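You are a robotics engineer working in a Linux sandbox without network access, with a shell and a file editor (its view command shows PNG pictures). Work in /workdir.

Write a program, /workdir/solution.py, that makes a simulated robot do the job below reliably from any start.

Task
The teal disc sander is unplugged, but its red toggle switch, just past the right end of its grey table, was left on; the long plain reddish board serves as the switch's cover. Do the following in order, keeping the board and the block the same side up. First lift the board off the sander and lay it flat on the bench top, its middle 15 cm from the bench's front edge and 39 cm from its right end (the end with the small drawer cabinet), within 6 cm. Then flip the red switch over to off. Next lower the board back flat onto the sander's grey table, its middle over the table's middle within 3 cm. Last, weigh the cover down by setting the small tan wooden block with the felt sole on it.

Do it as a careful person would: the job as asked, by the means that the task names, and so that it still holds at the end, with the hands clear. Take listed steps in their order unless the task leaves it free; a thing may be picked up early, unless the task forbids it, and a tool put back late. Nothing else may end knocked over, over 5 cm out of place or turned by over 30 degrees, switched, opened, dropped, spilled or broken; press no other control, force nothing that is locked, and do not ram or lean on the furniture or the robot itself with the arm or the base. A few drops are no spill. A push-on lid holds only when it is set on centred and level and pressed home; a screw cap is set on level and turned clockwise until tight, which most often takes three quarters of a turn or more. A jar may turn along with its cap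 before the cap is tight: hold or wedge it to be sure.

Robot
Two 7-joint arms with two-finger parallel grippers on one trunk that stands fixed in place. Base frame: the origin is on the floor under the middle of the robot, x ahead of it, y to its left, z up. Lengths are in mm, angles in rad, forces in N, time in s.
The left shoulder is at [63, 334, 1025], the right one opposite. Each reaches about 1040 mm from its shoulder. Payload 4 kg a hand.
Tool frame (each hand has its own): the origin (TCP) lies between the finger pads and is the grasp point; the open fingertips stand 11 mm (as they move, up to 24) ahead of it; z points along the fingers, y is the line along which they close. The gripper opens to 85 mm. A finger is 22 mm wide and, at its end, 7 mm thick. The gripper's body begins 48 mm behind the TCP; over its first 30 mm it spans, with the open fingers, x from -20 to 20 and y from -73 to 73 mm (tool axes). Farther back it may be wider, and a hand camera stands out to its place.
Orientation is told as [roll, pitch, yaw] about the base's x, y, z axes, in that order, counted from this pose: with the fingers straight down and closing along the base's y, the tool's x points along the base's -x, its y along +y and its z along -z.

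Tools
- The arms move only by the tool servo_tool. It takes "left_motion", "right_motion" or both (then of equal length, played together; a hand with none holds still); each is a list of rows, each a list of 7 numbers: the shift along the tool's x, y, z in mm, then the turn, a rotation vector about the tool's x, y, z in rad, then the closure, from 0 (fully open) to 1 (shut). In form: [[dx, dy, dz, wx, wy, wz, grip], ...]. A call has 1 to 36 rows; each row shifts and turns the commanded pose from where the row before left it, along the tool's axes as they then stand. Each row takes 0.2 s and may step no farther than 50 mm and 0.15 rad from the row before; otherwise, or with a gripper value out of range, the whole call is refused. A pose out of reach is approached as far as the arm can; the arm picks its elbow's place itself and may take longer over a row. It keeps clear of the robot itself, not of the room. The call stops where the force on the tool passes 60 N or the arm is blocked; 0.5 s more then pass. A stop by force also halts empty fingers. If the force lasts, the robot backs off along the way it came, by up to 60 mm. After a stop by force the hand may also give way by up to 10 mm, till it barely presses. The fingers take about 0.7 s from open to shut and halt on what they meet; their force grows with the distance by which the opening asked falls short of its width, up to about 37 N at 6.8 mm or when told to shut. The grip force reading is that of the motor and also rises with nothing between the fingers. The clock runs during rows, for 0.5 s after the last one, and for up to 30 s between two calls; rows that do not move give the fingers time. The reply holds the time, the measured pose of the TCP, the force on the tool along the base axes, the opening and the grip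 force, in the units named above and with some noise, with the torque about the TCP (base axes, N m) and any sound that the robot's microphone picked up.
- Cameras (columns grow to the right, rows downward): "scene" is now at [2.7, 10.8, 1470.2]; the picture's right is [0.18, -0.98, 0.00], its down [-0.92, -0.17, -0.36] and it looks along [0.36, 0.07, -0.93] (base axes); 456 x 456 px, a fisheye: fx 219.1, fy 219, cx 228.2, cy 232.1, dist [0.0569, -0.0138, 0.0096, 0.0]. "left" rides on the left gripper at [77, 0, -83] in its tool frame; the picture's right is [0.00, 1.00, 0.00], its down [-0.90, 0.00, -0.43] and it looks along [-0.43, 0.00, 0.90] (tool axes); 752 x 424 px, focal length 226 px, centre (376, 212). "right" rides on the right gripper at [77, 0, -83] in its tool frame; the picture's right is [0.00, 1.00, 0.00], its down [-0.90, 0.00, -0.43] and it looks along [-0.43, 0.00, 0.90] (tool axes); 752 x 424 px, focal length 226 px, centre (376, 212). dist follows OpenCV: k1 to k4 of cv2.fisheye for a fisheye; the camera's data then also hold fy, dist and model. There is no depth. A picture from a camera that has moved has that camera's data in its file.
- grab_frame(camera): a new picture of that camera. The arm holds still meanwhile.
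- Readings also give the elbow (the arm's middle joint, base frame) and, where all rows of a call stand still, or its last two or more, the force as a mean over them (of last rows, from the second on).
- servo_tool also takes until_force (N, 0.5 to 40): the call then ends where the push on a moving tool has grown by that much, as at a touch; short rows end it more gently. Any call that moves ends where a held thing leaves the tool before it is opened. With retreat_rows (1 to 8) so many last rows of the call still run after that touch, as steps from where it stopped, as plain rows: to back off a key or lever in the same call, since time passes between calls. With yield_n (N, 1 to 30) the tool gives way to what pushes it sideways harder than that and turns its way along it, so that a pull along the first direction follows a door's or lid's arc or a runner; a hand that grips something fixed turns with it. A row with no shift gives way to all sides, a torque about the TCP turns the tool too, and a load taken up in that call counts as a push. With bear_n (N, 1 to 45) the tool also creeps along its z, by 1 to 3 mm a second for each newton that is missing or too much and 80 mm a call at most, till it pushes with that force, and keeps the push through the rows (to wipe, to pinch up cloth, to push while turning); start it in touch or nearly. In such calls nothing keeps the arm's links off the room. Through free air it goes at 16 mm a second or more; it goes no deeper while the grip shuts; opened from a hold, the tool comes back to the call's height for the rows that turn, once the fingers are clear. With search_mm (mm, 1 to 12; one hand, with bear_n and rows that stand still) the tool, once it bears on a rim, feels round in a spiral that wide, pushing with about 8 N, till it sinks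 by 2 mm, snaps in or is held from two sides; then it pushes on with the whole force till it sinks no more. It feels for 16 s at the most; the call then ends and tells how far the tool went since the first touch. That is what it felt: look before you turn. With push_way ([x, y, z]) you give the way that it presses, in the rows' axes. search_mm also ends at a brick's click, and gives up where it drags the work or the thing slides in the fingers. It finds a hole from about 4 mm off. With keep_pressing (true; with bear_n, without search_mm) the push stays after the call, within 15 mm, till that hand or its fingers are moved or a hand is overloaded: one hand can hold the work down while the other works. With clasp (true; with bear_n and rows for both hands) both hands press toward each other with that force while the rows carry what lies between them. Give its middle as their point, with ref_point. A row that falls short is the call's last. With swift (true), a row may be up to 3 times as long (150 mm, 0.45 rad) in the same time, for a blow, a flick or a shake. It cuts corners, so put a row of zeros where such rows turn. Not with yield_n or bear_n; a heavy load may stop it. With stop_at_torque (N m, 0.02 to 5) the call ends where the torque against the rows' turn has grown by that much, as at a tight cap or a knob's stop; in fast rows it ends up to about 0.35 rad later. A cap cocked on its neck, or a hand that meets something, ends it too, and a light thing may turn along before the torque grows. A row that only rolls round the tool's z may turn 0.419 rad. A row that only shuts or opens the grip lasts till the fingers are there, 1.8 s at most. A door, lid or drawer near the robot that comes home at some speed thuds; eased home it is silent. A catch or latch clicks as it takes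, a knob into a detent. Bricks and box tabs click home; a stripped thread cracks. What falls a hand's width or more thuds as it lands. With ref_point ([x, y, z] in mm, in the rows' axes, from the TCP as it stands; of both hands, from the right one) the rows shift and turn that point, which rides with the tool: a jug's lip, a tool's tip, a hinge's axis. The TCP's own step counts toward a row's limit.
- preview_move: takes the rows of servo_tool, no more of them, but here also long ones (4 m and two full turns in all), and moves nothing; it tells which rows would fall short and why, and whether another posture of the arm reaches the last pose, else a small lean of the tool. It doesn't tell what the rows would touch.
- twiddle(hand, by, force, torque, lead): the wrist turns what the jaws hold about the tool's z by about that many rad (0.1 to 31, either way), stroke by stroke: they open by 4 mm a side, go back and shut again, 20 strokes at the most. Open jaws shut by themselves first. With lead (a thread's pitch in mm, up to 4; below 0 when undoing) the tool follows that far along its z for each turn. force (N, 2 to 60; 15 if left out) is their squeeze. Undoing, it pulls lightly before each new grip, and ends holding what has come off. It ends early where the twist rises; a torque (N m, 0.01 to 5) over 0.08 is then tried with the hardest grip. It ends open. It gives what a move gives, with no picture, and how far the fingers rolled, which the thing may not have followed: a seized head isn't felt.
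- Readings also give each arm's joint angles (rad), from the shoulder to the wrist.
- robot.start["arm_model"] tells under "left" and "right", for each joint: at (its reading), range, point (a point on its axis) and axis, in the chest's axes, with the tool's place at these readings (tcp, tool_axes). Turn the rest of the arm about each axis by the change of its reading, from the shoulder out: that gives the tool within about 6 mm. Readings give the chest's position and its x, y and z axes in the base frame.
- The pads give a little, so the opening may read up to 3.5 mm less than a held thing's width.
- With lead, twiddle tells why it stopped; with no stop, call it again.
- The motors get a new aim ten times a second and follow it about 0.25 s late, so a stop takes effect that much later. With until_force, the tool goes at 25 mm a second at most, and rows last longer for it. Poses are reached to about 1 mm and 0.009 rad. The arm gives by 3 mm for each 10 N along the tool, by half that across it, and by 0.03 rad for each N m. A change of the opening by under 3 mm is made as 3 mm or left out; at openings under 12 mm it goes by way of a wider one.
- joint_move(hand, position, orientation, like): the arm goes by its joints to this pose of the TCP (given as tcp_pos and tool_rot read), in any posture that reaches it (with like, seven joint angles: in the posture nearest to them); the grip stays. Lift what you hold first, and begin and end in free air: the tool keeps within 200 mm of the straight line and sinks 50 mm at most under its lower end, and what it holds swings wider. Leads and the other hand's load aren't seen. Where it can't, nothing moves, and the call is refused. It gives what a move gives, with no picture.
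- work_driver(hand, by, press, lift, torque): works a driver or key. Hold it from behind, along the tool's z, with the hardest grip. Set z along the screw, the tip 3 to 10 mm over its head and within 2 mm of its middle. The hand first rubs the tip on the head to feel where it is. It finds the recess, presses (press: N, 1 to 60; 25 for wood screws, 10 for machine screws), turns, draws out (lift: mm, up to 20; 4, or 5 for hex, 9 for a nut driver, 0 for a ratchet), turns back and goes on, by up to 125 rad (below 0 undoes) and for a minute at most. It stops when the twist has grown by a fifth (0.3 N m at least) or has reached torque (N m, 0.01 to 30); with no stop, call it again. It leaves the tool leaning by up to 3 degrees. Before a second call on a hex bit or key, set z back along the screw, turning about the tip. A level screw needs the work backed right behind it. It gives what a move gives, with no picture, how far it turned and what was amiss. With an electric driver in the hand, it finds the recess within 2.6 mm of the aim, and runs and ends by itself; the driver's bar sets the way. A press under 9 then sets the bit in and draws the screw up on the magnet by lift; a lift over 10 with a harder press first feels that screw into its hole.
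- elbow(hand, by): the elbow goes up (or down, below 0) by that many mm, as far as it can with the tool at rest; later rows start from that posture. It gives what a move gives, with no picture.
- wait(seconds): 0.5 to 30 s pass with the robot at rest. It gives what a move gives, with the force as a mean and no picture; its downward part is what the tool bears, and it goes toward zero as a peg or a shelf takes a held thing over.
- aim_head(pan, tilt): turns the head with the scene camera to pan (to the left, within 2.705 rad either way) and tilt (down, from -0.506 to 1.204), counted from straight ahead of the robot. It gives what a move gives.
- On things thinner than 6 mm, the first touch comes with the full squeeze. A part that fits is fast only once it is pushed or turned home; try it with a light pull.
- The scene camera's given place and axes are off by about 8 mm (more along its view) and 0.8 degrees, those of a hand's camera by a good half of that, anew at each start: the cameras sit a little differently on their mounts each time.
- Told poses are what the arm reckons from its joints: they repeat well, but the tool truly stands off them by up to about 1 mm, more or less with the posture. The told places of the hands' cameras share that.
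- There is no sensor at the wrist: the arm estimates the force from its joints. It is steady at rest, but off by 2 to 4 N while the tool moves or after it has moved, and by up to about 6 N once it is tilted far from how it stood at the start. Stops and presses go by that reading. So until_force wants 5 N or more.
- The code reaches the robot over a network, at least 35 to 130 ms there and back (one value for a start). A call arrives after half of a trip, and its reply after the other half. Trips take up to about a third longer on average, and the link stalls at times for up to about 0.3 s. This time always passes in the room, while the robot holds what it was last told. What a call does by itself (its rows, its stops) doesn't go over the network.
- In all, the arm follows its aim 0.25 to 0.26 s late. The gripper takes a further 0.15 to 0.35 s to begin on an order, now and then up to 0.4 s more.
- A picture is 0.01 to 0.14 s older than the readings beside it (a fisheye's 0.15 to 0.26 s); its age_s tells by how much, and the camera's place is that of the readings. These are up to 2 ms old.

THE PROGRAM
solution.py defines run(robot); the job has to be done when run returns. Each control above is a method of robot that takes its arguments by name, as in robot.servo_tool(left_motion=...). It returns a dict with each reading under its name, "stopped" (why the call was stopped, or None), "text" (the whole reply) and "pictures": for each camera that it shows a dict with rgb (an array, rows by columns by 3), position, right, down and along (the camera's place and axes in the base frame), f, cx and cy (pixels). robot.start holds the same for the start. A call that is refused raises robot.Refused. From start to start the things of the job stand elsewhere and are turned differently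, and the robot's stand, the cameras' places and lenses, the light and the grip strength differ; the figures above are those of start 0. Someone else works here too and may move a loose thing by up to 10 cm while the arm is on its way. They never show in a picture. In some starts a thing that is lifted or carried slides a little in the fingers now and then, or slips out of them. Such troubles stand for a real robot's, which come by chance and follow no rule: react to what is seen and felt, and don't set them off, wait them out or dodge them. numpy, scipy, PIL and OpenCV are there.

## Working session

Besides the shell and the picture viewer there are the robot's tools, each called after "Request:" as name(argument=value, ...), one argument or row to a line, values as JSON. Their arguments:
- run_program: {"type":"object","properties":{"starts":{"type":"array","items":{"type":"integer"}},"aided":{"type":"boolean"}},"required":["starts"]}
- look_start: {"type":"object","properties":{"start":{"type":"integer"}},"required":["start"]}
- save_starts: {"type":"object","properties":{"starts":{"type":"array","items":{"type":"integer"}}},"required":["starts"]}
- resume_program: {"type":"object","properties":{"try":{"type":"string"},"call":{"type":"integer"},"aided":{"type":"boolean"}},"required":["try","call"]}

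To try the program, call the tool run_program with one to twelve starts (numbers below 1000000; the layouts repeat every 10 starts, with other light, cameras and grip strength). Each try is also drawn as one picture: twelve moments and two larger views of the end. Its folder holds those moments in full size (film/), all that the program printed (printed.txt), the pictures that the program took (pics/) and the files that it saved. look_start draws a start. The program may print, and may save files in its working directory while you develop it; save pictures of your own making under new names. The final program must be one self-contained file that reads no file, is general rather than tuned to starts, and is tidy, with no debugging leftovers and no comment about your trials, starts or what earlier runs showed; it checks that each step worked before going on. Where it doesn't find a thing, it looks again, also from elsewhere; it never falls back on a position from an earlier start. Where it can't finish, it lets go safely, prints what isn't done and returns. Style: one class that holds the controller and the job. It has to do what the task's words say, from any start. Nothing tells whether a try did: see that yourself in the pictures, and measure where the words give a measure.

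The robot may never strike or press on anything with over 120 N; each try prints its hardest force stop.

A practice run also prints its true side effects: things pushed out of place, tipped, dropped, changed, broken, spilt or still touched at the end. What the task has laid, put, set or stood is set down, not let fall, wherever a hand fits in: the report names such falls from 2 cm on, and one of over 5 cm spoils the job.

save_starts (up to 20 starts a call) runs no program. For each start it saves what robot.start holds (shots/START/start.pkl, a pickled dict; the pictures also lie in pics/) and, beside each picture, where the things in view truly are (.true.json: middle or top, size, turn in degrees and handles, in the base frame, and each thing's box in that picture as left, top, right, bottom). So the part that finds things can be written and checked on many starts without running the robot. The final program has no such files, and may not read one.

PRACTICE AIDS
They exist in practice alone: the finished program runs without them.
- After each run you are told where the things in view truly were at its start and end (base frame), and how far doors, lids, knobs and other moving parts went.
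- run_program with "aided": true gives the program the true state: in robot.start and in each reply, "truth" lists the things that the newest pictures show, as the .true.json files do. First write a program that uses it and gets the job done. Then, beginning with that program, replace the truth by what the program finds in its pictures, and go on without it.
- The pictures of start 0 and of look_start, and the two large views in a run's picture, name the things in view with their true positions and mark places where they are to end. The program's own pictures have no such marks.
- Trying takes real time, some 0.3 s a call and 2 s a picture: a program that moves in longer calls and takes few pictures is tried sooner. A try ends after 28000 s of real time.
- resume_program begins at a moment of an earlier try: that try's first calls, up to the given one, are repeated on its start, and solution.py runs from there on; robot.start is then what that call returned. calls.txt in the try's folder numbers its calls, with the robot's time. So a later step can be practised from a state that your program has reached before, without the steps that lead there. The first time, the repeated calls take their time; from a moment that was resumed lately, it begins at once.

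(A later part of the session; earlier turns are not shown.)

```bash
cd /workdir; wc src.py dev.py; cat src.py | sed -n 1,420p
```

```text
 1062  6275 54586 src.py
   68   480  4295 dev.py
 1130  6755 58881 total
"""Uncover the sander's switch, flip it to off, put the cover back and weigh it down.

Poses are 4 x 4 matrices in the base frame, in mm.  The sander's own frame has its origin in the
middle of the table's top, x toward the disc, y to the left and z up.  A step that goes amiss
raises RuntimeError; the job then takes a fresh look and tries again.
"""

import itertools
from types import SimpleNamespace

import cv2
import numpy as np
from numpy.linalg import inv, norm
from scipy import ndimage
from scipy.optimize import least_squares
from scipy.spatial.transform import Rotation

SIDES = {"left": 1, "right": -1}
TRIES = 8

# The hand: tool axes with the fingers down, the camera's mount and the fingers.
DOWN = np.diag([-1.0, 1.0, -1.0])
FLANGE = np.diag([-1.0, -1.0, 1.0])
MOUNT = np.array([[0, -0.9027, -0.4303, 77], [1, 0, 0, 0], [0, -0.4303, 0.9027, -83], [0, 0, 0, 1]])
CAMERA_LEAN = 0.445
AIM_BELOW = 0.26
OPEN = 85.0
TIP_AHEAD = ([0.0, 42.0, 60.0, 72.0, 85.0], [24.0, 22.4, 19.2, 15.7, 11.0])
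PAD_OUTLINE = ((9.6, 50.3, -2), (9.6, 50.3, 10), (9.6, 42.5, 10), (-9.6, 42.5, 10), (-9.6, 42.5, -15))

# The things: half sizes of the body and of its coloured part, and that part's middle.
BOARD = SimpleNamespace(name="board", half=np.array([30.0, 160.0, 6.0]), least_support=0.5,
                        shown=np.array([30.0, 160.0, 6.0]), middle=(0.0, 0.0, 0.0))
BLOCK = SimpleNamespace(name="block", half=np.array([32.5, 22.5, 14.0]), least_support=0.7,
                        shown=np.array([31.6, 21.6, 11.0]), middle=(0.0, 0.0, 2.2))
TABLE = SimpleNamespace(name="table", half=np.array([56.0, 100.0, 0.0]), least_support=0.5,
                        shown=np.array([56.0, 100.0, 1.0]), middle=(2.0, 0.0, -1.0))

# The sander in its own frame.  Boxes are corner pairs, drums are (from x, to x, radius).
TABLE_HEIGHT = 130.0
SWITCH_PIVOT = np.array([30.0, -122.0, -70.0])
KNOB_HEIGHT = -38.0
LEVER_BOX = ((5, -133, -130), (56, -111, -20))
FIXED_BOXES = (((-54, -100, -130), (58, 100, 0)),
               ((-18, -168, -130), (78, -95, -64)),
               ((-20, -108, -130), (275, 108, -100)),
               ((280, -900, -130), (600, 900, 600)),
               ((-900, -1500, -900), (900, 1500, -130)))
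DRUMS = ((58, 88, 84), (88, 250, 72))
DRUM_AXIS_HEIGHT = 5.0

# The board's place on the bench, from the front edge and from the right end.
ASIDE = (150.0, 390.0)
USUAL_BENCH_HEIGHT = 880.0
HEADROOM = 240.0
CARRY_HEIGHT = 25.0
HOVER = 35.0

# How far a fit may shift and turn a thing, along and about its own axes.
FLAT = (40, 40, 0, 0, 0, 0.3)
FREE = (40, 40, 40, 0.3, 0.3, 0.3)

EDGE_SIDES = np.array([s for s in itertools.product((-1, 0, 1), repeat=3) if s.count(0) == 1])
EDGE_AXES = 1 - np.abs(EDGE_SIDES)


def turn(x=0.0, y=0.0, z=0.0):
    """Return the rotation about the fixed x, y and z axes, in that order."""
    return Rotation.from_euler("xyz", [x, y, z]).as_matrix()


def pose(at=(0.0, 0.0, 0.0), axes=None):
    matrix = np.eye(4)
    matrix[:3, 3] = at
    if axes is not None:
        matrix[:3, :3] = axes
    return matrix


def nudge(amounts):
    """Return the pose made of a shift and a rotation vector."""
    return pose(amounts[:3], cv2.Rodrigues(amounts[3:])[0])


def moved(poses, points):
    """Return the points (n by 3) carried by one pose, or by each of several."""
    return np.asarray(points, float) @ np.swapaxes(poses[..., :3, :3], -1, -2) + poses[..., None, :3, 3]


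def raised(frame, by):
    return pose((0, 0, by)) @ frame


def backed(tool, by):
    return tool @ pose((0, 0, -by))


def heading(frame):
    return np.arctan2(frame[1, 0], frame[0, 0])


def tilt(frame):
    return np.arccos(np.clip(frame[2, 2], -1, 1))


def apart(one, other):
    """Return the distance and the angle between two poses."""
    cosine = (np.trace(one[:3, :3].T @ other[:3, :3]) - 1) / 2
    return norm(one[:3, 3] - other[:3, 3]), np.arccos(np.clip(cosine, -1, 1))


def within(one, other, distance, angle):
    return bool(np.all(np.less(apart(one, other), (distance, angle))))


def along(way, step, twist):
    """Return poses at most step mm and twist rad apart that lead through the poses of a way."""
    legs = [way[0][None]]
    for begin, end in zip(way, way[1:]):
        distance, angle = apart(begin, end)
        count = max(1, int(np.ceil(max(distance / step, angle / twist))))
        share = np.arange(1, count + 1)[:, None] / count
        spin = Rotation.from_matrix(begin[:3, :3].T @ end[:3, :3]).as_rotvec()
        leg = np.tile(np.eye(4), (count, 1, 1))
        leg[:, :3, :3] = begin[:3, :3] @ Rotation.from_rotvec(share * spin).as_matrix()
        leg[:, :3, 3] = begin[:3, 3] + share * (end[:3, 3] - begin[:3, 3])
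        legs.append(leg)
    return np.concatenate(legs)


def box_edges(half, count):
    """Return points along the twelve edges of a box round the origin."""
    shares = np.linspace(-1, 1, count)[:, None, None]
    return ((EDGE_SIDES + shares * EDGE_AXES) * half).reshape(-1, 3)


def beside_box(points, low, high):
    """Return how far points lie outside a box.  Its top is a rest: just above it counts as clear."""
    beyond = np.maximum(np.asarray(low) - points, points - np.asarray(high))
    beyond[..., 2] = 20 + 10 * (points[..., 2] - high[2])
    return norm(np.maximum(beyond, 0), axis=-1) + np.minimum(beyond.max(axis=-1), 0)


def tip_ahead(opening):
    return np.interp(opening, *TIP_AHEAD)


def finger_parts(opening):
    """Return the corners of the pads and of their links in the tool frame."""
    gap, tip = opening / 2, tip_ahead(opening)
    pad = ((gap, tip), (gap + 7.5, tip), (gap + 14, tip - 38), (gap, tip - 38))
    link = ((gap, tip - 40), (gap + 30, tip - 46), (62 + opening / 8, -85), (5, -80))
    return [np.array([(x, side * y, z) for x in (-width, width) for y, z in outline])
            for side in (-1, 1) for outline, width in ((pad, 11), (link, 20))]


def hand_points(*openings):
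    """Return points on the fingers, the camera and the wrist in the tool frame."""
    points = [np.linspace(part[i], part[j], 3) for opening in openings for part in finger_parts(opening)
              for i, j in ((0, 1), (1, 2), (4, 5), (5, 6), (1, 5), (2, 6))]
    points.append(box_edges(np.array([22.0, 24.0, 20.0]), 3) + (84, 0, -94))
    angles = np.linspace(0, 2 * np.pi, 12, endpoint=False)
    for z, radius in ((-78, 42), (-115, 48), (-160, 50), (-220, 50), (-310, 55)):
        points.append(np.c_[radius * np.cos(angles), radius * np.sin(angles), np.full(12, z)])
    return np.unique(np.concatenate(points).round(1), axis=0)


def aimed(point, height, yaw, slant):
    """Return the tool pose whose camera, at a height, shows a point just above the fingers."""
    axes = turn(0, CAMERA_LEAN + slant - AIM_BELOW, yaw + np.pi) @ DOWN
    back = (height - point[2]) * np.tan(slant)
    eye = np.array([point[0] - back * np.cos(yaw), point[1] - back * np.sin(yaw), height])
    return pose(eye - axes @ MOUNT[:3, 3], axes)


def disc(size):
    return cv2.getStructuringElement(cv2.MORPH_ELLIPSE, (size, size))


def grown(mask, size):
    return cv2.dilate(mask.astype(np.uint8), disc(size)).astype(bool)


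def pixels(view, points):
    """Return where points in the camera's frame show in the picture."""
    return view.centre + view.f * points[..., :2] / np.maximum(points[..., 2:], 1.0)


def paint(image, view, points):
    """Fill the part of an image in which a convex body, given in the camera's frame, shows."""
    cv2.fillConvexPoly(image, cv2.convexHull(pixels(view, points).astype(np.int32)), 1)


def sample(image, spots, beyond=0.0):
    where = [spots[..., 1], spots[..., 0]]
    return ndimage.map_coordinates(np.asarray(image, np.float32), where, order=1, cval=beyond)


def behind(view, image, points):
    """Return an image's values where points in the base frame show."""
    return sample(image, pixels(view, moved(inv(view.eye), points)))


def rays(view, spots):
    return np.c_[(spots - view.centre) / view.f, np.ones(len(spots))]


def on_plane(eye, sights, height):
    """Return the points at which a camera's rays come down to a height."""
    sights = sights @ eye[:3, :3].T
    sights[:, 2] = np.minimum(sights[:, 2], -0.01)
    return eye[:3, 3] + sights * (height - eye[2, 3]) / sights[:, 2:]


def spots_of(mask):
    return np.argwhere(mask)[:, ::-1].astype(float)


class SanderJob:
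    """The controller of both arms and the job that it does."""

    def __init__(self, robot):
        self.robot = robot
        self.state = robot.start
        self.hand = None
        self.opening = dict.fromkeys(SIDES, OPEN)
        self.bench_tint = {}
        self.mount_error = {}
        self.recent_views = []
        self.bench_height = USUAL_BENCH_HEIGHT
        self.corner = None
        self.sander = None
        self.seen = {}
        self.set_down_gently = set()
        self.failed_grips = []
        self.arms = {}
        for hand, model in robot.start["arm_model"].items():
            joint = np.array(model["point"])
            shoulder = np.array([*joint[0, :2], joint[1, 2]]) + robot.start["chest position"]
            links = norm([joint[3] - joint[1], joint[5] - joint[3], model["tcp"] - joint[5]], axis=1)
            limits = np.array(model["range"])
            limits[[3, 5], 0] = 0.2
            self.arms[hand] = SimpleNamespace(shoulder=shoulder, links=links, limits=limits)

    # ----------------------------------------------------------------- pictures

    def look(self):
        """Return a view: the camera's pose and the picture's colours relative to the bench top's."""
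        picture = self.robot.grab_frame(camera=self.hand)["pictures"][self.hand]
        logs = np.log(cv2.GaussianBlur(picture["rgb"].astype(np.float32), (0, 0), 1.1) + 4)
        red, yellow, light = logs[..., 0] - logs[..., 1], logs[..., 1] - logs[..., 2], logs[..., 1]
        light = light - np.percentile(light, 90)
        tint = self.find_bench_tint(np.stack([red, yellow], axis=-1)[light > -0.6][::5])
        error = self.mount_error.get(self.hand, np.eye(4))
        axes = Rotation.from_matrix(np.c_[picture["right"], picture["down"], picture["along"]])
        view = SimpleNamespace(rgb=picture["rgb"], red=red - tint[0], yellow=yellow - tint[1], light=light,
                               f=picture["f"], centre=np.array([picture["cx"], picture["cy"]]) - 0.5,
                               eye=pose(picture["position"], axes.as_matrix()) @ error, masks={}, rims={})

        mount = inv(MOUNT @ error)
        blind = np.ones(light.shape, np.uint8)
        blind[1:-1, 1:-1] = 0
        palm = box_edges(np.array([22.0, 36.0, 10.0]), 2) + (0, 0, -66)
        for part in [palm, *finger_parts(self.grip_width())]:
            paint(blind, view, moved(mount, part))
        view.blind = grown(blind, 9)
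        return view

    def find_bench_tint(self, tints):
        """Return the bench top's colour in this camera: the most common of the warm, bright ones."""
        tint = self.bench_tint.get(self.hand)
        if tint is None:
            bins = np.arange(-0.3, 0.9, 0.02)
            weights = np.exp(3 * np.clip(tints.sum(axis=1), -1, 1))
            counts = np.histogram2d(*tints.T, bins=(bins, bins), weights=weights)[0]
            peak = np.unravel_index(ndimage.gaussian_filter(counts, 1).argmax(), counts.shape)
            tint = bins[list(peak)] + 0.01
        for _ in range(3):
            alike = tints[norm(tints - tint, axis=1) < 0.07]
            if len(alike) > 1000:
                tint = np.median(alike, axis=0)
        if self.sander is not None:
            self.bench_tint[self.hand] = tint
        return tint

    def mask(self, view, name):
        """Return the pixels that have the colour of the named thing."""
        if name not in view.masks:
            red, yellow, light = view.red, view.yellow, view.light
            if name == "bench":
                mask = (np.hypot(red / 0.09, yellow / 0.12) < 1) & (light > -1.1)
            elif name == "board":
                mask = (red > 0.095) & (red < 0.32) & (np.abs(yellow) < 0.14) & (light > -2.8)
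            elif name == "table":
                mask = (np.hypot(red + 0.13, yellow + 0.24) < 0.14) & (light > -1.2)
            elif name == "teal":
                mask = (red < -0.36) & (np.abs(yellow + 0.25) < 0.15) & (light > -2.0)
            elif name == "knob":
                mask = (red > 0.62) & (light > -2.6)
            else:
                bare = ((np.hypot(red, yellow) < 0.06) & (light > -1.1)).astype(np.float32)
                bench = cv2.blur(bare * (red + yellow), (91, 91)) / (cv2.blur(bare, (91, 91)) + 0.02)
                mask = ((red + yellow - bench > 0.07) & (red > 0) & (red < 0.25) & (light > -2.6)
                        & (yellow > np.maximum(0.3 * red, 1.5 * red - 0.15)) & (yellow < 0.13 + 2 * red))
            speck = disc(3 if name == "knob" else 5)
            view.masks[name] = cv2.morphologyEx(mask.astype(np.uint8), cv2.MORPH_OPEN, speck).astype(bool)
        return view.masks[name]

    def rim(self, view, thing):
        """Return the pixels on the outlines of a thing's colour, and those where it may be hidden."""
        if thing.name not in view.rims:
            solid = cv2.morphologyEx(self.mask(view, thing.name).astype(np.uint8), cv2.MORPH_CLOSE, disc(7))
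            solid = ndimage.binary_fill_holes(solid)
            hidden = view.blind | grown(self.mask(view, "board"), 11) if thing is TABLE else view.blind
            edge = solid & ~ndimage.binary_erosion(solid) & ~hidden
            view.rims[thing.name] = SimpleNamespace(spots=spots_of(edge), hidden=hidden,
                                                    distance=ndimage.distance_transform_edt(~edge))
        return view.rims[thing.name]

    def match_grain(self, views):
        """Return, for each pair of views, their two poses and their rays to the same marks on the bench."""
        finder, marks = cv2.SIFT_create(contrastThreshold=0.01, enable_precise_upscale=True), []
        for view in views:
            bare = (self.mask(view, "bench") & ~view.blind).astype(np.uint8)
            keys, looks = finder.detectAndCompute(cv2.cvtColor(view.rgb, cv2.COLOR_RGB2GRAY), bare)
            if len(keys) > 20:
                sights = rays(view, cv2.KeyPoint_convert(keys))
                marks.append((view.eye, sights, looks, on_plane(view.eye, sights, self.bench_height)))
        pairs = []
        for (eye, sights, looks, places), (other_eye, other_sights, other_looks, other_places) \
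                in itertools.combinations(marks, 2):
            near = norm(places[:, None] - other_places, axis=-1) < 80
            near &= (norm(places - eye[:3, 3], axis=1) < 750)[:, None]
            rivals = cv2.BFMatcher().knnMatch(looks, other_looks, 2, mask=near.astype(np.uint8))
            best = [two[0] for two in rivals if len(two) == 2 and two[0].distance < 0.7 * two[1].distance]
            pairs.append((eye, sights[[match.queryIdx for match in best]],
                          other_eye, other_sights[[match.trainIdx for match in best]]))
        return pairs

    @staticmethod
    def find_mount_shift(views):
        """Return how far the camera sits off its mount, from where the open finger pads show."""
        background = np.exp(np.max([view.light for view in views], axis=0) / 2)
        points, outward = [], []
        for side in (-1, 1):
            corners = moved(inv(MOUNT), np.multiply(PAD_OUTLINE, (1, side, 1)))
            for begin, end in zip(corners, corners[1:]):
                edge = np.diff(pixels(views[0], np.array([begin, end])), axis=0)[0]
                points.extend(np.linspace(begin, end, 8)[1:-1])
                outward.extend([side * np.array([-edge[1], edge[0]]) / norm(edge)] * 6)
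        shift = np.zeros(3)
        for span, count in ((16.0, 33), (1.0, 9)):
            shifts = shift + np.array(list(itertools.product(np.linspace(-span, span, count), repeat=3)))
            spots = pixels(views[0], np.array(points) - shifts[:, None])
            contrast = sample(background, spots + outward) - sample(background, spots - outward)
            shift = shifts[contrast.sum(axis=1).argmax()]
        return shift

    def calibrate(self, views):
        """Work out how the camera sits on its mount, and the bench's height, from the fingers and the grain."""
        pairs = self.match_grain(views)
        if sum(len(pair[1]) for pair in pairs) < 60:
            return False
        tips = moved(inv(MOUNT), [(0, 0, tip_ahead(OPEN))])[0]
        shift = self.find_mount_shift(views)

        def corrections(amounts):
            error = pose(tips, Rotation.from_rotvec(0.008 * amounts[:3]).as_matrix()) @ pose(shift - tips)
            return error, self.bench_height + (0 if self.mount_error else 30 * amounts[3])

        def misfits(amounts):
            error, height = corrections(amounts)
            gaps = [on_plane(eye @ error, sights, height) - on_plane(other @ error, others, height)
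                    for eye, sights, other, others in pairs]
            return np.concatenate([*(gap[:, :2].ravel() for gap in gaps), amounts])

        best = np.zeros(4)
        for scale in (15.0, 4.0, 1.5):
            best = least_squares(misfits, best, loss="cauchy", f_scale=scale).x
        self.mount_error[self.hand], self.bench_height = corrections(best)
        for view in views:
            view.eye = view.eye @ self.mount_error[self.hand]
        return True

    # ----------------------------------------------------------- finding things

    @staticmethod
    def silhouette(view, thing, frame):
        """Return the edges that bound a thing in a view, and their lines for rays, in pixels."""
        local = inv(view.eye) @ frame @ pose(thing.middle)
        bounding = (EDGE_SIDES * inv(local)[:3, 3] > thing.shown).sum(axis=1) == 1
        middles = moved(local, EDGE_SIDES[bounding] * thing.shown)
        spans = (EDGE_AXES[bounding] * thing.shown) @ local[:3, :3].T
        lines = np.cross(middles, spans)
        lines *= (-view.f * np.sign(lines @ local[:3, 3]) / (norm(lines[:, :2], axis=1) + 1e-9))[:, None]
        return middles, spans, lines

    def fit(self, views, thing, guess, freedom, slack=12.0):
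        """Return the pose, about slack mm from a guess at most, whose outline best fits the views."""
        directions = np.diag(freedom)[np.nonzero(freedom)]
        scales = [view.f / norm(view.eye[:3, 3] - guess[:3, 3]) for view in views]

        def gaps(amounts, sights):
            frame = guess @ nudge(amounts @ directions)
            return [(sight @ self.silhouette(view, thing, frame)[2].T).max(axis=1, initial=-1e3) + 0.5
                    for view, sight in zip(views, sights)]

        amounts = np.zeros(len(directions))
        sights = [rays(view, self.rim(view, thing).spots) for view in views]
        sights = [sight[np.abs(gap) < 2.5 * slack * scale + 6]
                  for sight, gap, scale in zip(sights, gaps(amounts, sights), scales)]
        scales = np.repeat(scales, [len(sight) for sight in sights])
        for reach in np.geomspace(slack, 1.0, 12):
            gap = np.concatenate(gaps(amounts, sights))
            slopes = np.array([np.concatenate(gaps(amounts + change, sights)) - gap
                               for change in 1e-3 * np.eye(len(amounts))]) / 1e-3
            weighted = slopes * np.clip(1 - (gap / (2 + reach * scales)) ** 2, 0, None) ** 2
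            stiffness = weighted @ slopes.T + 30 * np.eye(len(amounts))
            amounts = amounts - np.linalg.solve(stiffness, weighted @ gap + 30 * amounts)
        return guess @ nudge(amounts @ directions)
```

```bash
cd /workdir; sed -n 420,760p src.py
```

```text
        return guess @ nudge(amounts @ directions)

    def support(self, views, thing, frame):
        """Return the share of a thing's outline, as far as it is in sight, that the views bear out."""
        hits = sighted = 0.0
        for view in views:
            rim = self.rim(view, thing)
            middles, spans, _ = self.silhouette(view, thing, frame)
            points = middles[:, None] + np.linspace(-0.95, 0.95, 20)[:, None] * spans[:, None]
            spots = pixels(view, points)
            lengths = norm(np.gradient(spots, axis=1), axis=-1)
            weights = lengths * (sample(rim.hidden, spots, 1.0) < 0.5) * (points[..., 2] > 20)
            close = 1.5 + 1.2 * view.f / np.maximum(points[..., 2], 20)
            hits += (weights * (sample(rim.distance, spots, 99) < close)).sum()
            sighted += weights.sum()
        return hits / max(sighted, 70.0 * len(views))

    def best_fit(self, views, thing, guesses, freedom, slack):
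        """Return the support and the pose of the best of the fits from some guesses."""
        fits = [self.fit(views, thing, guess, freedom, slack) for guess in guesses]
        rated = [(self.support(views, thing, fit), fit) for fit in fits]
        return max(rated, key=lambda pair: pair[0], default=(0.0, None))

    def search(self, view, thing, middle, radius, yaws):
        """Return the likeliest level poses of a thing, in a square round a middle and at its height."""
        cell = 5.0 if thing is BOARD else 3.0
        steps = np.arange(-radius, radius, cell)
        x, y = np.meshgrid(middle[0] + steps, middle[1] + steps)
        points = np.stack([x, y, np.full_like(x, middle[2])], axis=-1)
        votes = np.where(self.mask(view, thing.name), 1.0, -1.0) * ~self.rim(view, thing).hidden
        votes = behind(view, votes, points + (0, 0, thing.half[2] / 2))
        size = int(norm(thing.shown[:2]) / cell) + 5
        x, y = np.meshgrid(*[np.arange(-size, size + 1) * cell] * 2)
        scores = []
        for yaw in yaws:
            cos, sin = np.cos(yaw), np.sin(yaw)
            beyond = np.maximum(np.abs(x * cos + y * sin) - thing.shown[0],
                                np.abs(y * cos - x * sin) - thing.shown[1])
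            inside, ring = beyond < 0, (beyond > cell) & (beyond < 4 * cell)
            kernel = inside / inside.sum() - 0.7 * ring / ring.sum()
            scores.append(cv2.filter2D(votes, -1, kernel, borderType=cv2.BORDER_CONSTANT))
        best, which = np.max(scores, axis=0), np.argmax(scores, axis=0)
        peaks = np.argwhere((best == ndimage.maximum_filter(best, 15)) & (best > 0.3))
        peaks = sorted(map(tuple, peaks), key=lambda peak: -best[peak])[:3]
        return [pose(points[peak], turn(z=yaws[which[peak]])) for peak in peaks]

    def bench_edges(self, view):
        """Return the bench's direction from front to back, and its outline's points in those axes."""
        labels, count = ndimage.label(self.mask(view, "bench"))
        if count == 0:
            return None, None
        top = ndimage.binary_fill_holes(labels == 1 + np.bincount(labels.ravel())[1:].argmax())
        edge = top & ~ndimage.binary_erosion(top) & ~view.blind
        points = on_plane(view.eye, rays(view, spots_of(edge)), self.bench_height)[:, :2]
        points = points[norm(points - view.eye[:2, 3], axis=1) < 900]
        if len(points) < 200:
            return None, None

        def straightness(yaw):
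            depths = points @ (np.cos(yaw), np.sin(yaw))
            counts = np.histogram(depths, np.arange(-1500, 1500, 2))[0].astype(float)
            return ndimage.gaussian_filter1d(counts, 1).max()

        yaw = max(np.arange(-1.3, 1.3, 0.003), key=straightness)
        return yaw, points @ turn(z=yaw)[:2, :2]

    def find_corner(self, view):
        """Return the pose of the bench's front right corner, or None."""
        yaw, points = self.bench_edges(view)
        if yaw is None or abs(yaw - heading(self.sander)) > 0.2:
            return None

        def first_line(values, least):
            values = np.sort(values)
            crowd = np.searchsorted(values, values + 8) - np.arange(len(values))
            if not np.any(crowd >= least):
                return None
            first = values[np.argmax(crowd >= least)]
            return np.median(values[(values >= first) & (values < first + 14)])

        front, right = first_line(points[:, 0], 120), first_line(points[:, 1], 35)
        if front is None or right is None or np.sum(points[:, 1] < right - 25) > 25:
            return None
        corner = pose(axes=turn(z=yaw)) @ pose((front, right, self.bench_height))
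        beyond = moved(corner, [(x, -40, 0) for x in range(50, 300, 10)])
        return corner if behind(view, ~view.blind, beyond).mean() > 0.5 else None

    def spot_sander(self, view):
        """Return the size of the sander's teal body in a view and the sander's rough pose."""
        yaw, _ = self.bench_edges(view)
        teal = spots_of(self.mask(view, "teal") & ~view.blind)
        if yaw is None or len(teal) < 600:
            return 0, None
        body = np.median(on_plane(view.eye, rays(view, teal), self.bench_height + TABLE_HEIGHT), axis=0)
        return len(teal), pose(body, turn(z=yaw)) @ pose((-170, 0, 0))

    def find_table(self, view):
        """Return the pose of the sander's table, which has the teal motor behind it, or None."""
        middle = (*self.sander[:2, 3], self.bench_height + TABLE_HEIGHT)
        motor = box_edges(np.array([30, 20, 0]), 3) + (120, 0, 65)
        guesses = [guess @ pose((-TABLE.middle[0], 0, 0))
                   for guess in self.search(view, TABLE, middle, 260, [heading(self.corner)])
                   if behind(view, self.mask(view, "teal"), moved(guess, motor)).mean() > 0.5]
        support, table = self.best_fit([view], TABLE, guesses, (30, 30, 0, 0, 0, 0.01), 15)
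        return table if support > TABLE.least_support else None

    def find_knob(self, view):
        """Return the switch's red knob in the sander's frame, or None."""
        labels, count = ndimage.label(self.mask(view, "knob") & ~view.blind)
        for blob in sorted((spots_of(labels == 1 + index) for index in range(count)), key=len, reverse=True):
            sight = rays(view, blob.mean(axis=0)[None])
            knob = moved(inv(self.sander), on_plane(view.eye, sight, self.sander[2, 3] + KNOB_HEIGHT))[0]
            if len(blob) > 20 and np.all(np.abs(knob - SWITCH_PIVOT)[:2] < (28, 12)):
                return knob
        return None

    def rests(self, thing):
        """Return the heights of a thing's middle on each of the tops that it may lie flat on."""
        tops = [0.0, TABLE_HEIGHT] + [TABLE_HEIGHT + 2 * BOARD.half[2]] * (thing is BLOCK)
        return self.bench_height + thing.half[2] + np.array(tops)

    def lies_flat(self, thing, frame):
        """Tell whether a pose differs from a flat rest by no more than a fit may err."""
        rise = np.abs(frame[2, :2] * thing.half[:2])
        return np.abs(self.rests(thing) - frame[2, 3]).min() < 5 and rise.max() < 9 and tilt(frame) < 0.5

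    def find(self, views, thing, near, radius):
        """Return the pose of the board or the block, flat or askew, that the views bear out, or None."""
        yaws = np.arange(0, np.pi, np.pi / (36 if thing is BOARD else 12))

        def guesses(heights):
            return [guess for height in heights for view in views
                    for guess in self.search(view, thing, (*near[:2], height), radius, yaws)]

        flat_support, flat = self.best_fit(views, thing, guesses(self.rests(thing)), FLAT, 8)
        if flat_support > 0.85 or thing is BLOCK and flat_support > 0.5 and norm(flat[:3, 3] - near) < 12:
            return flat
        leans = (-0.5, -0.2, 0.2, 0.5) if thing is BOARD else (0.0,)
        askew = [guess @ pose(axes=turn(x=lean))
                 for guess in guesses(self.bench_height + np.array([45, 90])) for lean in leans]
        _, loose = self.best_fit(views, thing, askew, FREE, 30)
        askew = [frame for frame in (flat, loose) if frame is not None]
        support, loose = self.best_fit(views, thing, askew, FREE, 12)
        if support > max(flat_support + 0.1, thing.least_support) and not self.lies_flat(thing, loose):
            return loose
        return flat if flat_support > thing.least_support else None

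    # ------------------------------------------------------ reach and clearance

    def joints(self, hand, tools):
        """Return the joint angles, elbow up, that put the tool at each of some poses."""
        arm, side = self.arms[hand], SIDES[hand]
        upper, fore, last = arm.links
        wrist = tools[:, :3, 3] - last * tools[:, :3, 2] - arm.shoulder
        span = norm(wrist, axis=1)
        yaw = np.arctan2(wrist[:, 1], wrist[:, 0])
        bend = np.arccos(np.clip((span ** 2 - upper ** 2 - fore ** 2) / (2 * upper * fore), -1, 1))
        pitch = np.arccos(wrist[:, 2] / span) - np.arctan2(fore * np.sin(bend), upper + fore * np.cos(bend))
        forearm = Rotation.from_euler("ZY", np.c_[yaw, pitch + bend])
        roll, flex, spin = (forearm.inv() * Rotation.from_matrix(tools[:, :3, :3] @ FLANGE)).as_euler("ZYZ").T
        return np.c_[-side * yaw, pitch, np.zeros_like(yaw), bend, side * roll, flex, side * spin]

    def forward(self, hand, joints):
        """Return the tool's pose for each row of joint angles."""
        arm, side = self.arms[hand], SIDES[hand]
        yaw, pitch, _, bend, roll, flex, spin = (joints * (-side, 1, 1, 1, side, 1, side)).T
        upper = Rotation.from_euler("ZY", np.c_[yaw, pitch])
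        fore = Rotation.from_euler("ZY", np.c_[yaw, pitch + bend])
        last = fore * Rotation.from_euler("ZYZ", np.c_[roll, flex, spin])
        tools = np.tile(np.eye(4), (len(joints), 1, 1))
        tools[:, :3, :3] = last.as_matrix() @ FLANGE
        tools[:, :3, 3] = arm.shoulder + sum(link.apply((0, 0, length))
                                             for link, length in zip((upper, fore, last), arm.links))
        return tools

    def leeway(self, hand, tools):
        """Return, for each tool pose, the angle that is left to the nearest joint limit."""
        joints, arm = self.joints(hand, tools), self.arms[hand]
        wrist = tools[:, :2, 3] - arm.links[2] * tools[:, :2, 2] - arm.shoulder[:2]
        overhead = (norm(wrist, axis=1) - 80) / 300
        return np.c_[joints - arm.limits[:, 0], arm.limits[:, 1] - joints, overhead].min(axis=1)

    def gap(self, points, boxes):
        """Return, for each set of points, their least distance from the sander and some posed boxes."""
        local = moved(inv(self.sander), points)
        radius = np.hypot(local[..., 1], local[..., 2] - DRUM_AXIS_HEIGHT)
        gaps = [beside_box(local, *box) for box in FIXED_BOXES]
        gaps += [beside_box(moved(inv(frame), points), *box) for frame, box in boxes]
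        gaps += [np.maximum(np.maximum(front - local[..., 0], local[..., 0] - back), radius - size)
                 for front, back, size in DRUMS]
        return np.min(gaps, axis=(0, -1))

    def clutter(self, points):
        """Return, for each set of points, a cost for seeming to lie in the other things on the bench."""
        hits, sightings = np.zeros(points.shape[:-1]), 0.3
        for view in self.recent_views:
            if "other" not in view.masks:
                known = (self.mask(view, "bench") | self.mask(view, "board")).astype(np.uint8)
                if BLOCK.name in self.seen:
                    paint(known, view, moved(inv(view.eye) @ self.seen[BLOCK.name], box_edges(BLOCK.half, 2)))
                view.masks["other"] = grown(~grown(known, 9), 19) & ~view.blind
            hits = hits + behind(view, view.masks["other"], points)
            sightings = sightings + behind(view, ~view.blind, points)
        x, y, z = np.moveaxis(moved(inv(self.sander), points), -1, 0)
        front = (inv(self.sander) @ self.corner)[0, 3]
        exposed = (x > front) & (np.abs(y) > 175) & (z < HEADROOM - TABLE_HEIGHT)
        return np.sqrt(1 + 2 * (exposed * (hits / sightings) ** 4).sum(axis=-1)) - 1

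    def strain(self, hand, tools, points, boxes):
        """Return a cost for each tool pose that grows as a joint limit or an obstacle comes near."""
        leeway, gap = self.leeway(hand, tools), self.gap(moved(tools, points), boxes)
        cost = 4 * np.clip(0.35 - leeway, 0, None) + (np.clip(20 - gap, 0, None) / 10) ** 2
        return np.where((leeway > 0.05) & (gap > 3), cost, np.inf)

    # ------------------------------------------------------------------- moving

    def tool(self):
        return pose(self.state[f"{self.hand}_tcp_pos"], turn(*self.state[f"{self.hand}_tool_rot"]) @ DOWN)

    def grip_width(self):
        return self.state[f"{self.hand}_grip_width"]

    def servo(self, steps, **options):
        """Play steps of the tool; return why the robot stopped short, if it did."""
        rows = np.c_[steps, np.full(len(steps), 1 - self.opening[self.hand] / OPEN)].tolist()
        for first in range(0, len(rows), 36):
            self.state = self.robot.servo_tool(**{f"{self.hand}_motion": rows[first:first + 36]}, **options)
            if self.state["stopped"]:
                return self.state["stopped"]
        return None

    def set_opening(self, opening):
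        if opening != self.opening[self.hand]:
            self.opening[self.hand] = opening
            self.servo(np.zeros((2, 6)))

    def move(self, way, step, twist=0.13, **options):
        """Lead the tool through some poses; return why the robot stopped short, if it did."""
        poses = along([self.tool(), *way], step, twist)
        steps = inv(poses[:-1]) @ poses[1:]
        return self.servo(np.c_[steps[:, :3, 3], Rotation.from_matrix(steps[:, :3, :3]).as_rotvec()], **options)

    def go(self, way, step=45.0, twist=0.13, **options):
        """Lead the tool through some poses and make sure that it arrives."""
        stopped = self.move(way, step, twist, **options)
        if stopped:
            raise RuntimeError(f"the {self.hand} arm was stopped: {stopped}")
        if not within(self.tool(), way[-1], 8, 0.06):
            raise RuntimeError(f"the {self.hand} arm fell short of its goal")

    def swing(self, tool):
        """Move the arm by its joints to a pose, elbow up; return whether the robot accepted that."""
        angles = Rotation.from_matrix(tool[:3, :3] @ DOWN).as_euler("xyz")
        try:
            self.state = self.robot.joint_move(hand=self.hand, position=tool[:3, 3].tolist(),
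                                               orientation=angles.tolist(),
                                               like=self.joints(self.hand, tool[None])[0].tolist())
        except self.robot.Refused:
            return False
        if self.state["stopped"]:
            raise RuntimeError(f"the {self.hand} arm was stopped: {self.state['stopped']}")
        return True

    def travel(self, tool):
        """Take the empty hand to a pose: up from the shoulder, over all that is on the bench, and down."""
        ends = self.joints(self.hand, np.array([self.tool(), tool]))
        points = hand_points(self.opening[self.hand])

        def poses(begin, end):
            return self.forward(self.hand, np.linspace(begin, end, 2 + int(np.abs(end - begin).max() / 0.09)))

        for lifts in sorted(itertools.product(np.arange(0, 0.9, 0.08), repeat=2), key=norm):
            tops = ends - np.outer(lifts, np.eye(7)[1])
            across = poses(*tops)
            if moved(across, points)[..., 2].min() > self.bench_height + HEADROOM:
                break
        if lifts[0]:
            self.go(poses(ends[0], tops[0])[1:])
        if not self.swing(across[-1]):
            self.go(across[1:])
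        if lifts[1]:
            self.go(poses(tops[1], ends[1])[1:], 35)

    def parking(self, yaw=0.0):
        """Return the hand's pose high before its shoulder, the camera looking ahead."""
        shoulder = self.arms[self.hand].shoulder
        ahead = shoulder + turn(z=yaw + 0.08 * SIDES[self.hand]) @ (575, 0, self.bench_height - shoulder[2])
        return aimed(ahead, self.bench_height + 470, yaw, 0.56)

    def look_at(self, point, side=0.0, slant=0.45, height=380.0, yaw=None):
        """Return a view of a point from as near to the wanted side, slant and height as the arm can."""
        if yaw is None:
            yaw = np.arctan2(*(point - self.arms[self.hand].shoulder)[1::-1])
        changes = sorted(itertools.product(np.linspace(-1.5, 1.5, 13), np.linspace(-0.6, 0.6, 9)),
                         key=lambda change: np.hypot(change[0], 2 * change[1]))
        tools = np.array([aimed(point, self.bench_height + height, yaw + side + aside, slant + flatter)
                          for aside, flatter in changes if -0.3 < slant + flatter < 0.95])
        lowest = moved(tools, hand_points(OPEN))[..., 2].min(axis=1)
        tools[:, 2, 3] += np.clip(self.bench_height + HEADROOM + 10 - lowest, 0, None)
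        usable = self.leeway(self.hand, tools) > 0.2
        if not usable.any():
            raise RuntimeError(f"the {self.hand} camera can't be aimed there")
        self.travel(tools[usable.argmax()])
        self.set_opening(OPEN)
        view = self.look()
        self.recent_views = self.recent_views[-5:] + [view]
        return view

    def engage(self, hand):
        """Make a hand the working one; the first time, calibrate its camera over the bench."""
        if hand != self.hand:
            self.travel(self.parking())
            self.hand = hand
        if hand in self.mount_error:
            return
        spots = moved(self.sander, [(-20, -280, -TABLE_HEIGHT), (-20, 280, -TABLE_HEIGHT)])
        views = []
        for spot in sorted(spots, key=lambda spot: abs(norm(spot - self.arms[hand].shoulder) - 560)):
            views += [self.look_at(spot, *way) for way in ((1.2, 0.2, 360), (0, 0.26, 500), (-1.2, 0.2, 360))]
            if self.calibrate(views):
                return
        self.mount_error[hand] = np.eye(4)

    def nearest_hand(self, point):
        return min(SIDES, key=lambda hand: norm(point - self.arms[hand].shoulder) - 40 * (hand == self.hand))

    # ------------------------------------------------------- planning a transfer

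    @staticmethod
    def grips(thing):
        """Return the ways to hold a thing: the tool's pose in its frame, the widths and a cost."""
        ways = []
        if thing is BOARD:
            for yaw, spot, lean in itertools.product((np.pi / 2, -np.pi / 2), (0, 55, -55, 108, -108, 118, -118),
                                                     (0, 0.15, -0.15, 0.3, -0.3, 0.5, -0.5)):
                tip = (0, spot, 1.5 + 11 * abs(np.sin(lean)) - thing.half[2])
                ways.append((pose(tip, turn(0, lean, yaw) @ DOWN), 0, 2.5 * abs(lean) + (spot / 130) ** 4))
        else:
            for quarter, lean in itertools.product(range(4), np.arange(-12, 12) * np.pi / 12):
                centred = pose(axes=turn(0, lean, quarter * np.pi / 2) @ DOWN)
                ways.append((backed(centred, -6), 1 - quarter % 2, 0.5 * (quarter % 2)))
```

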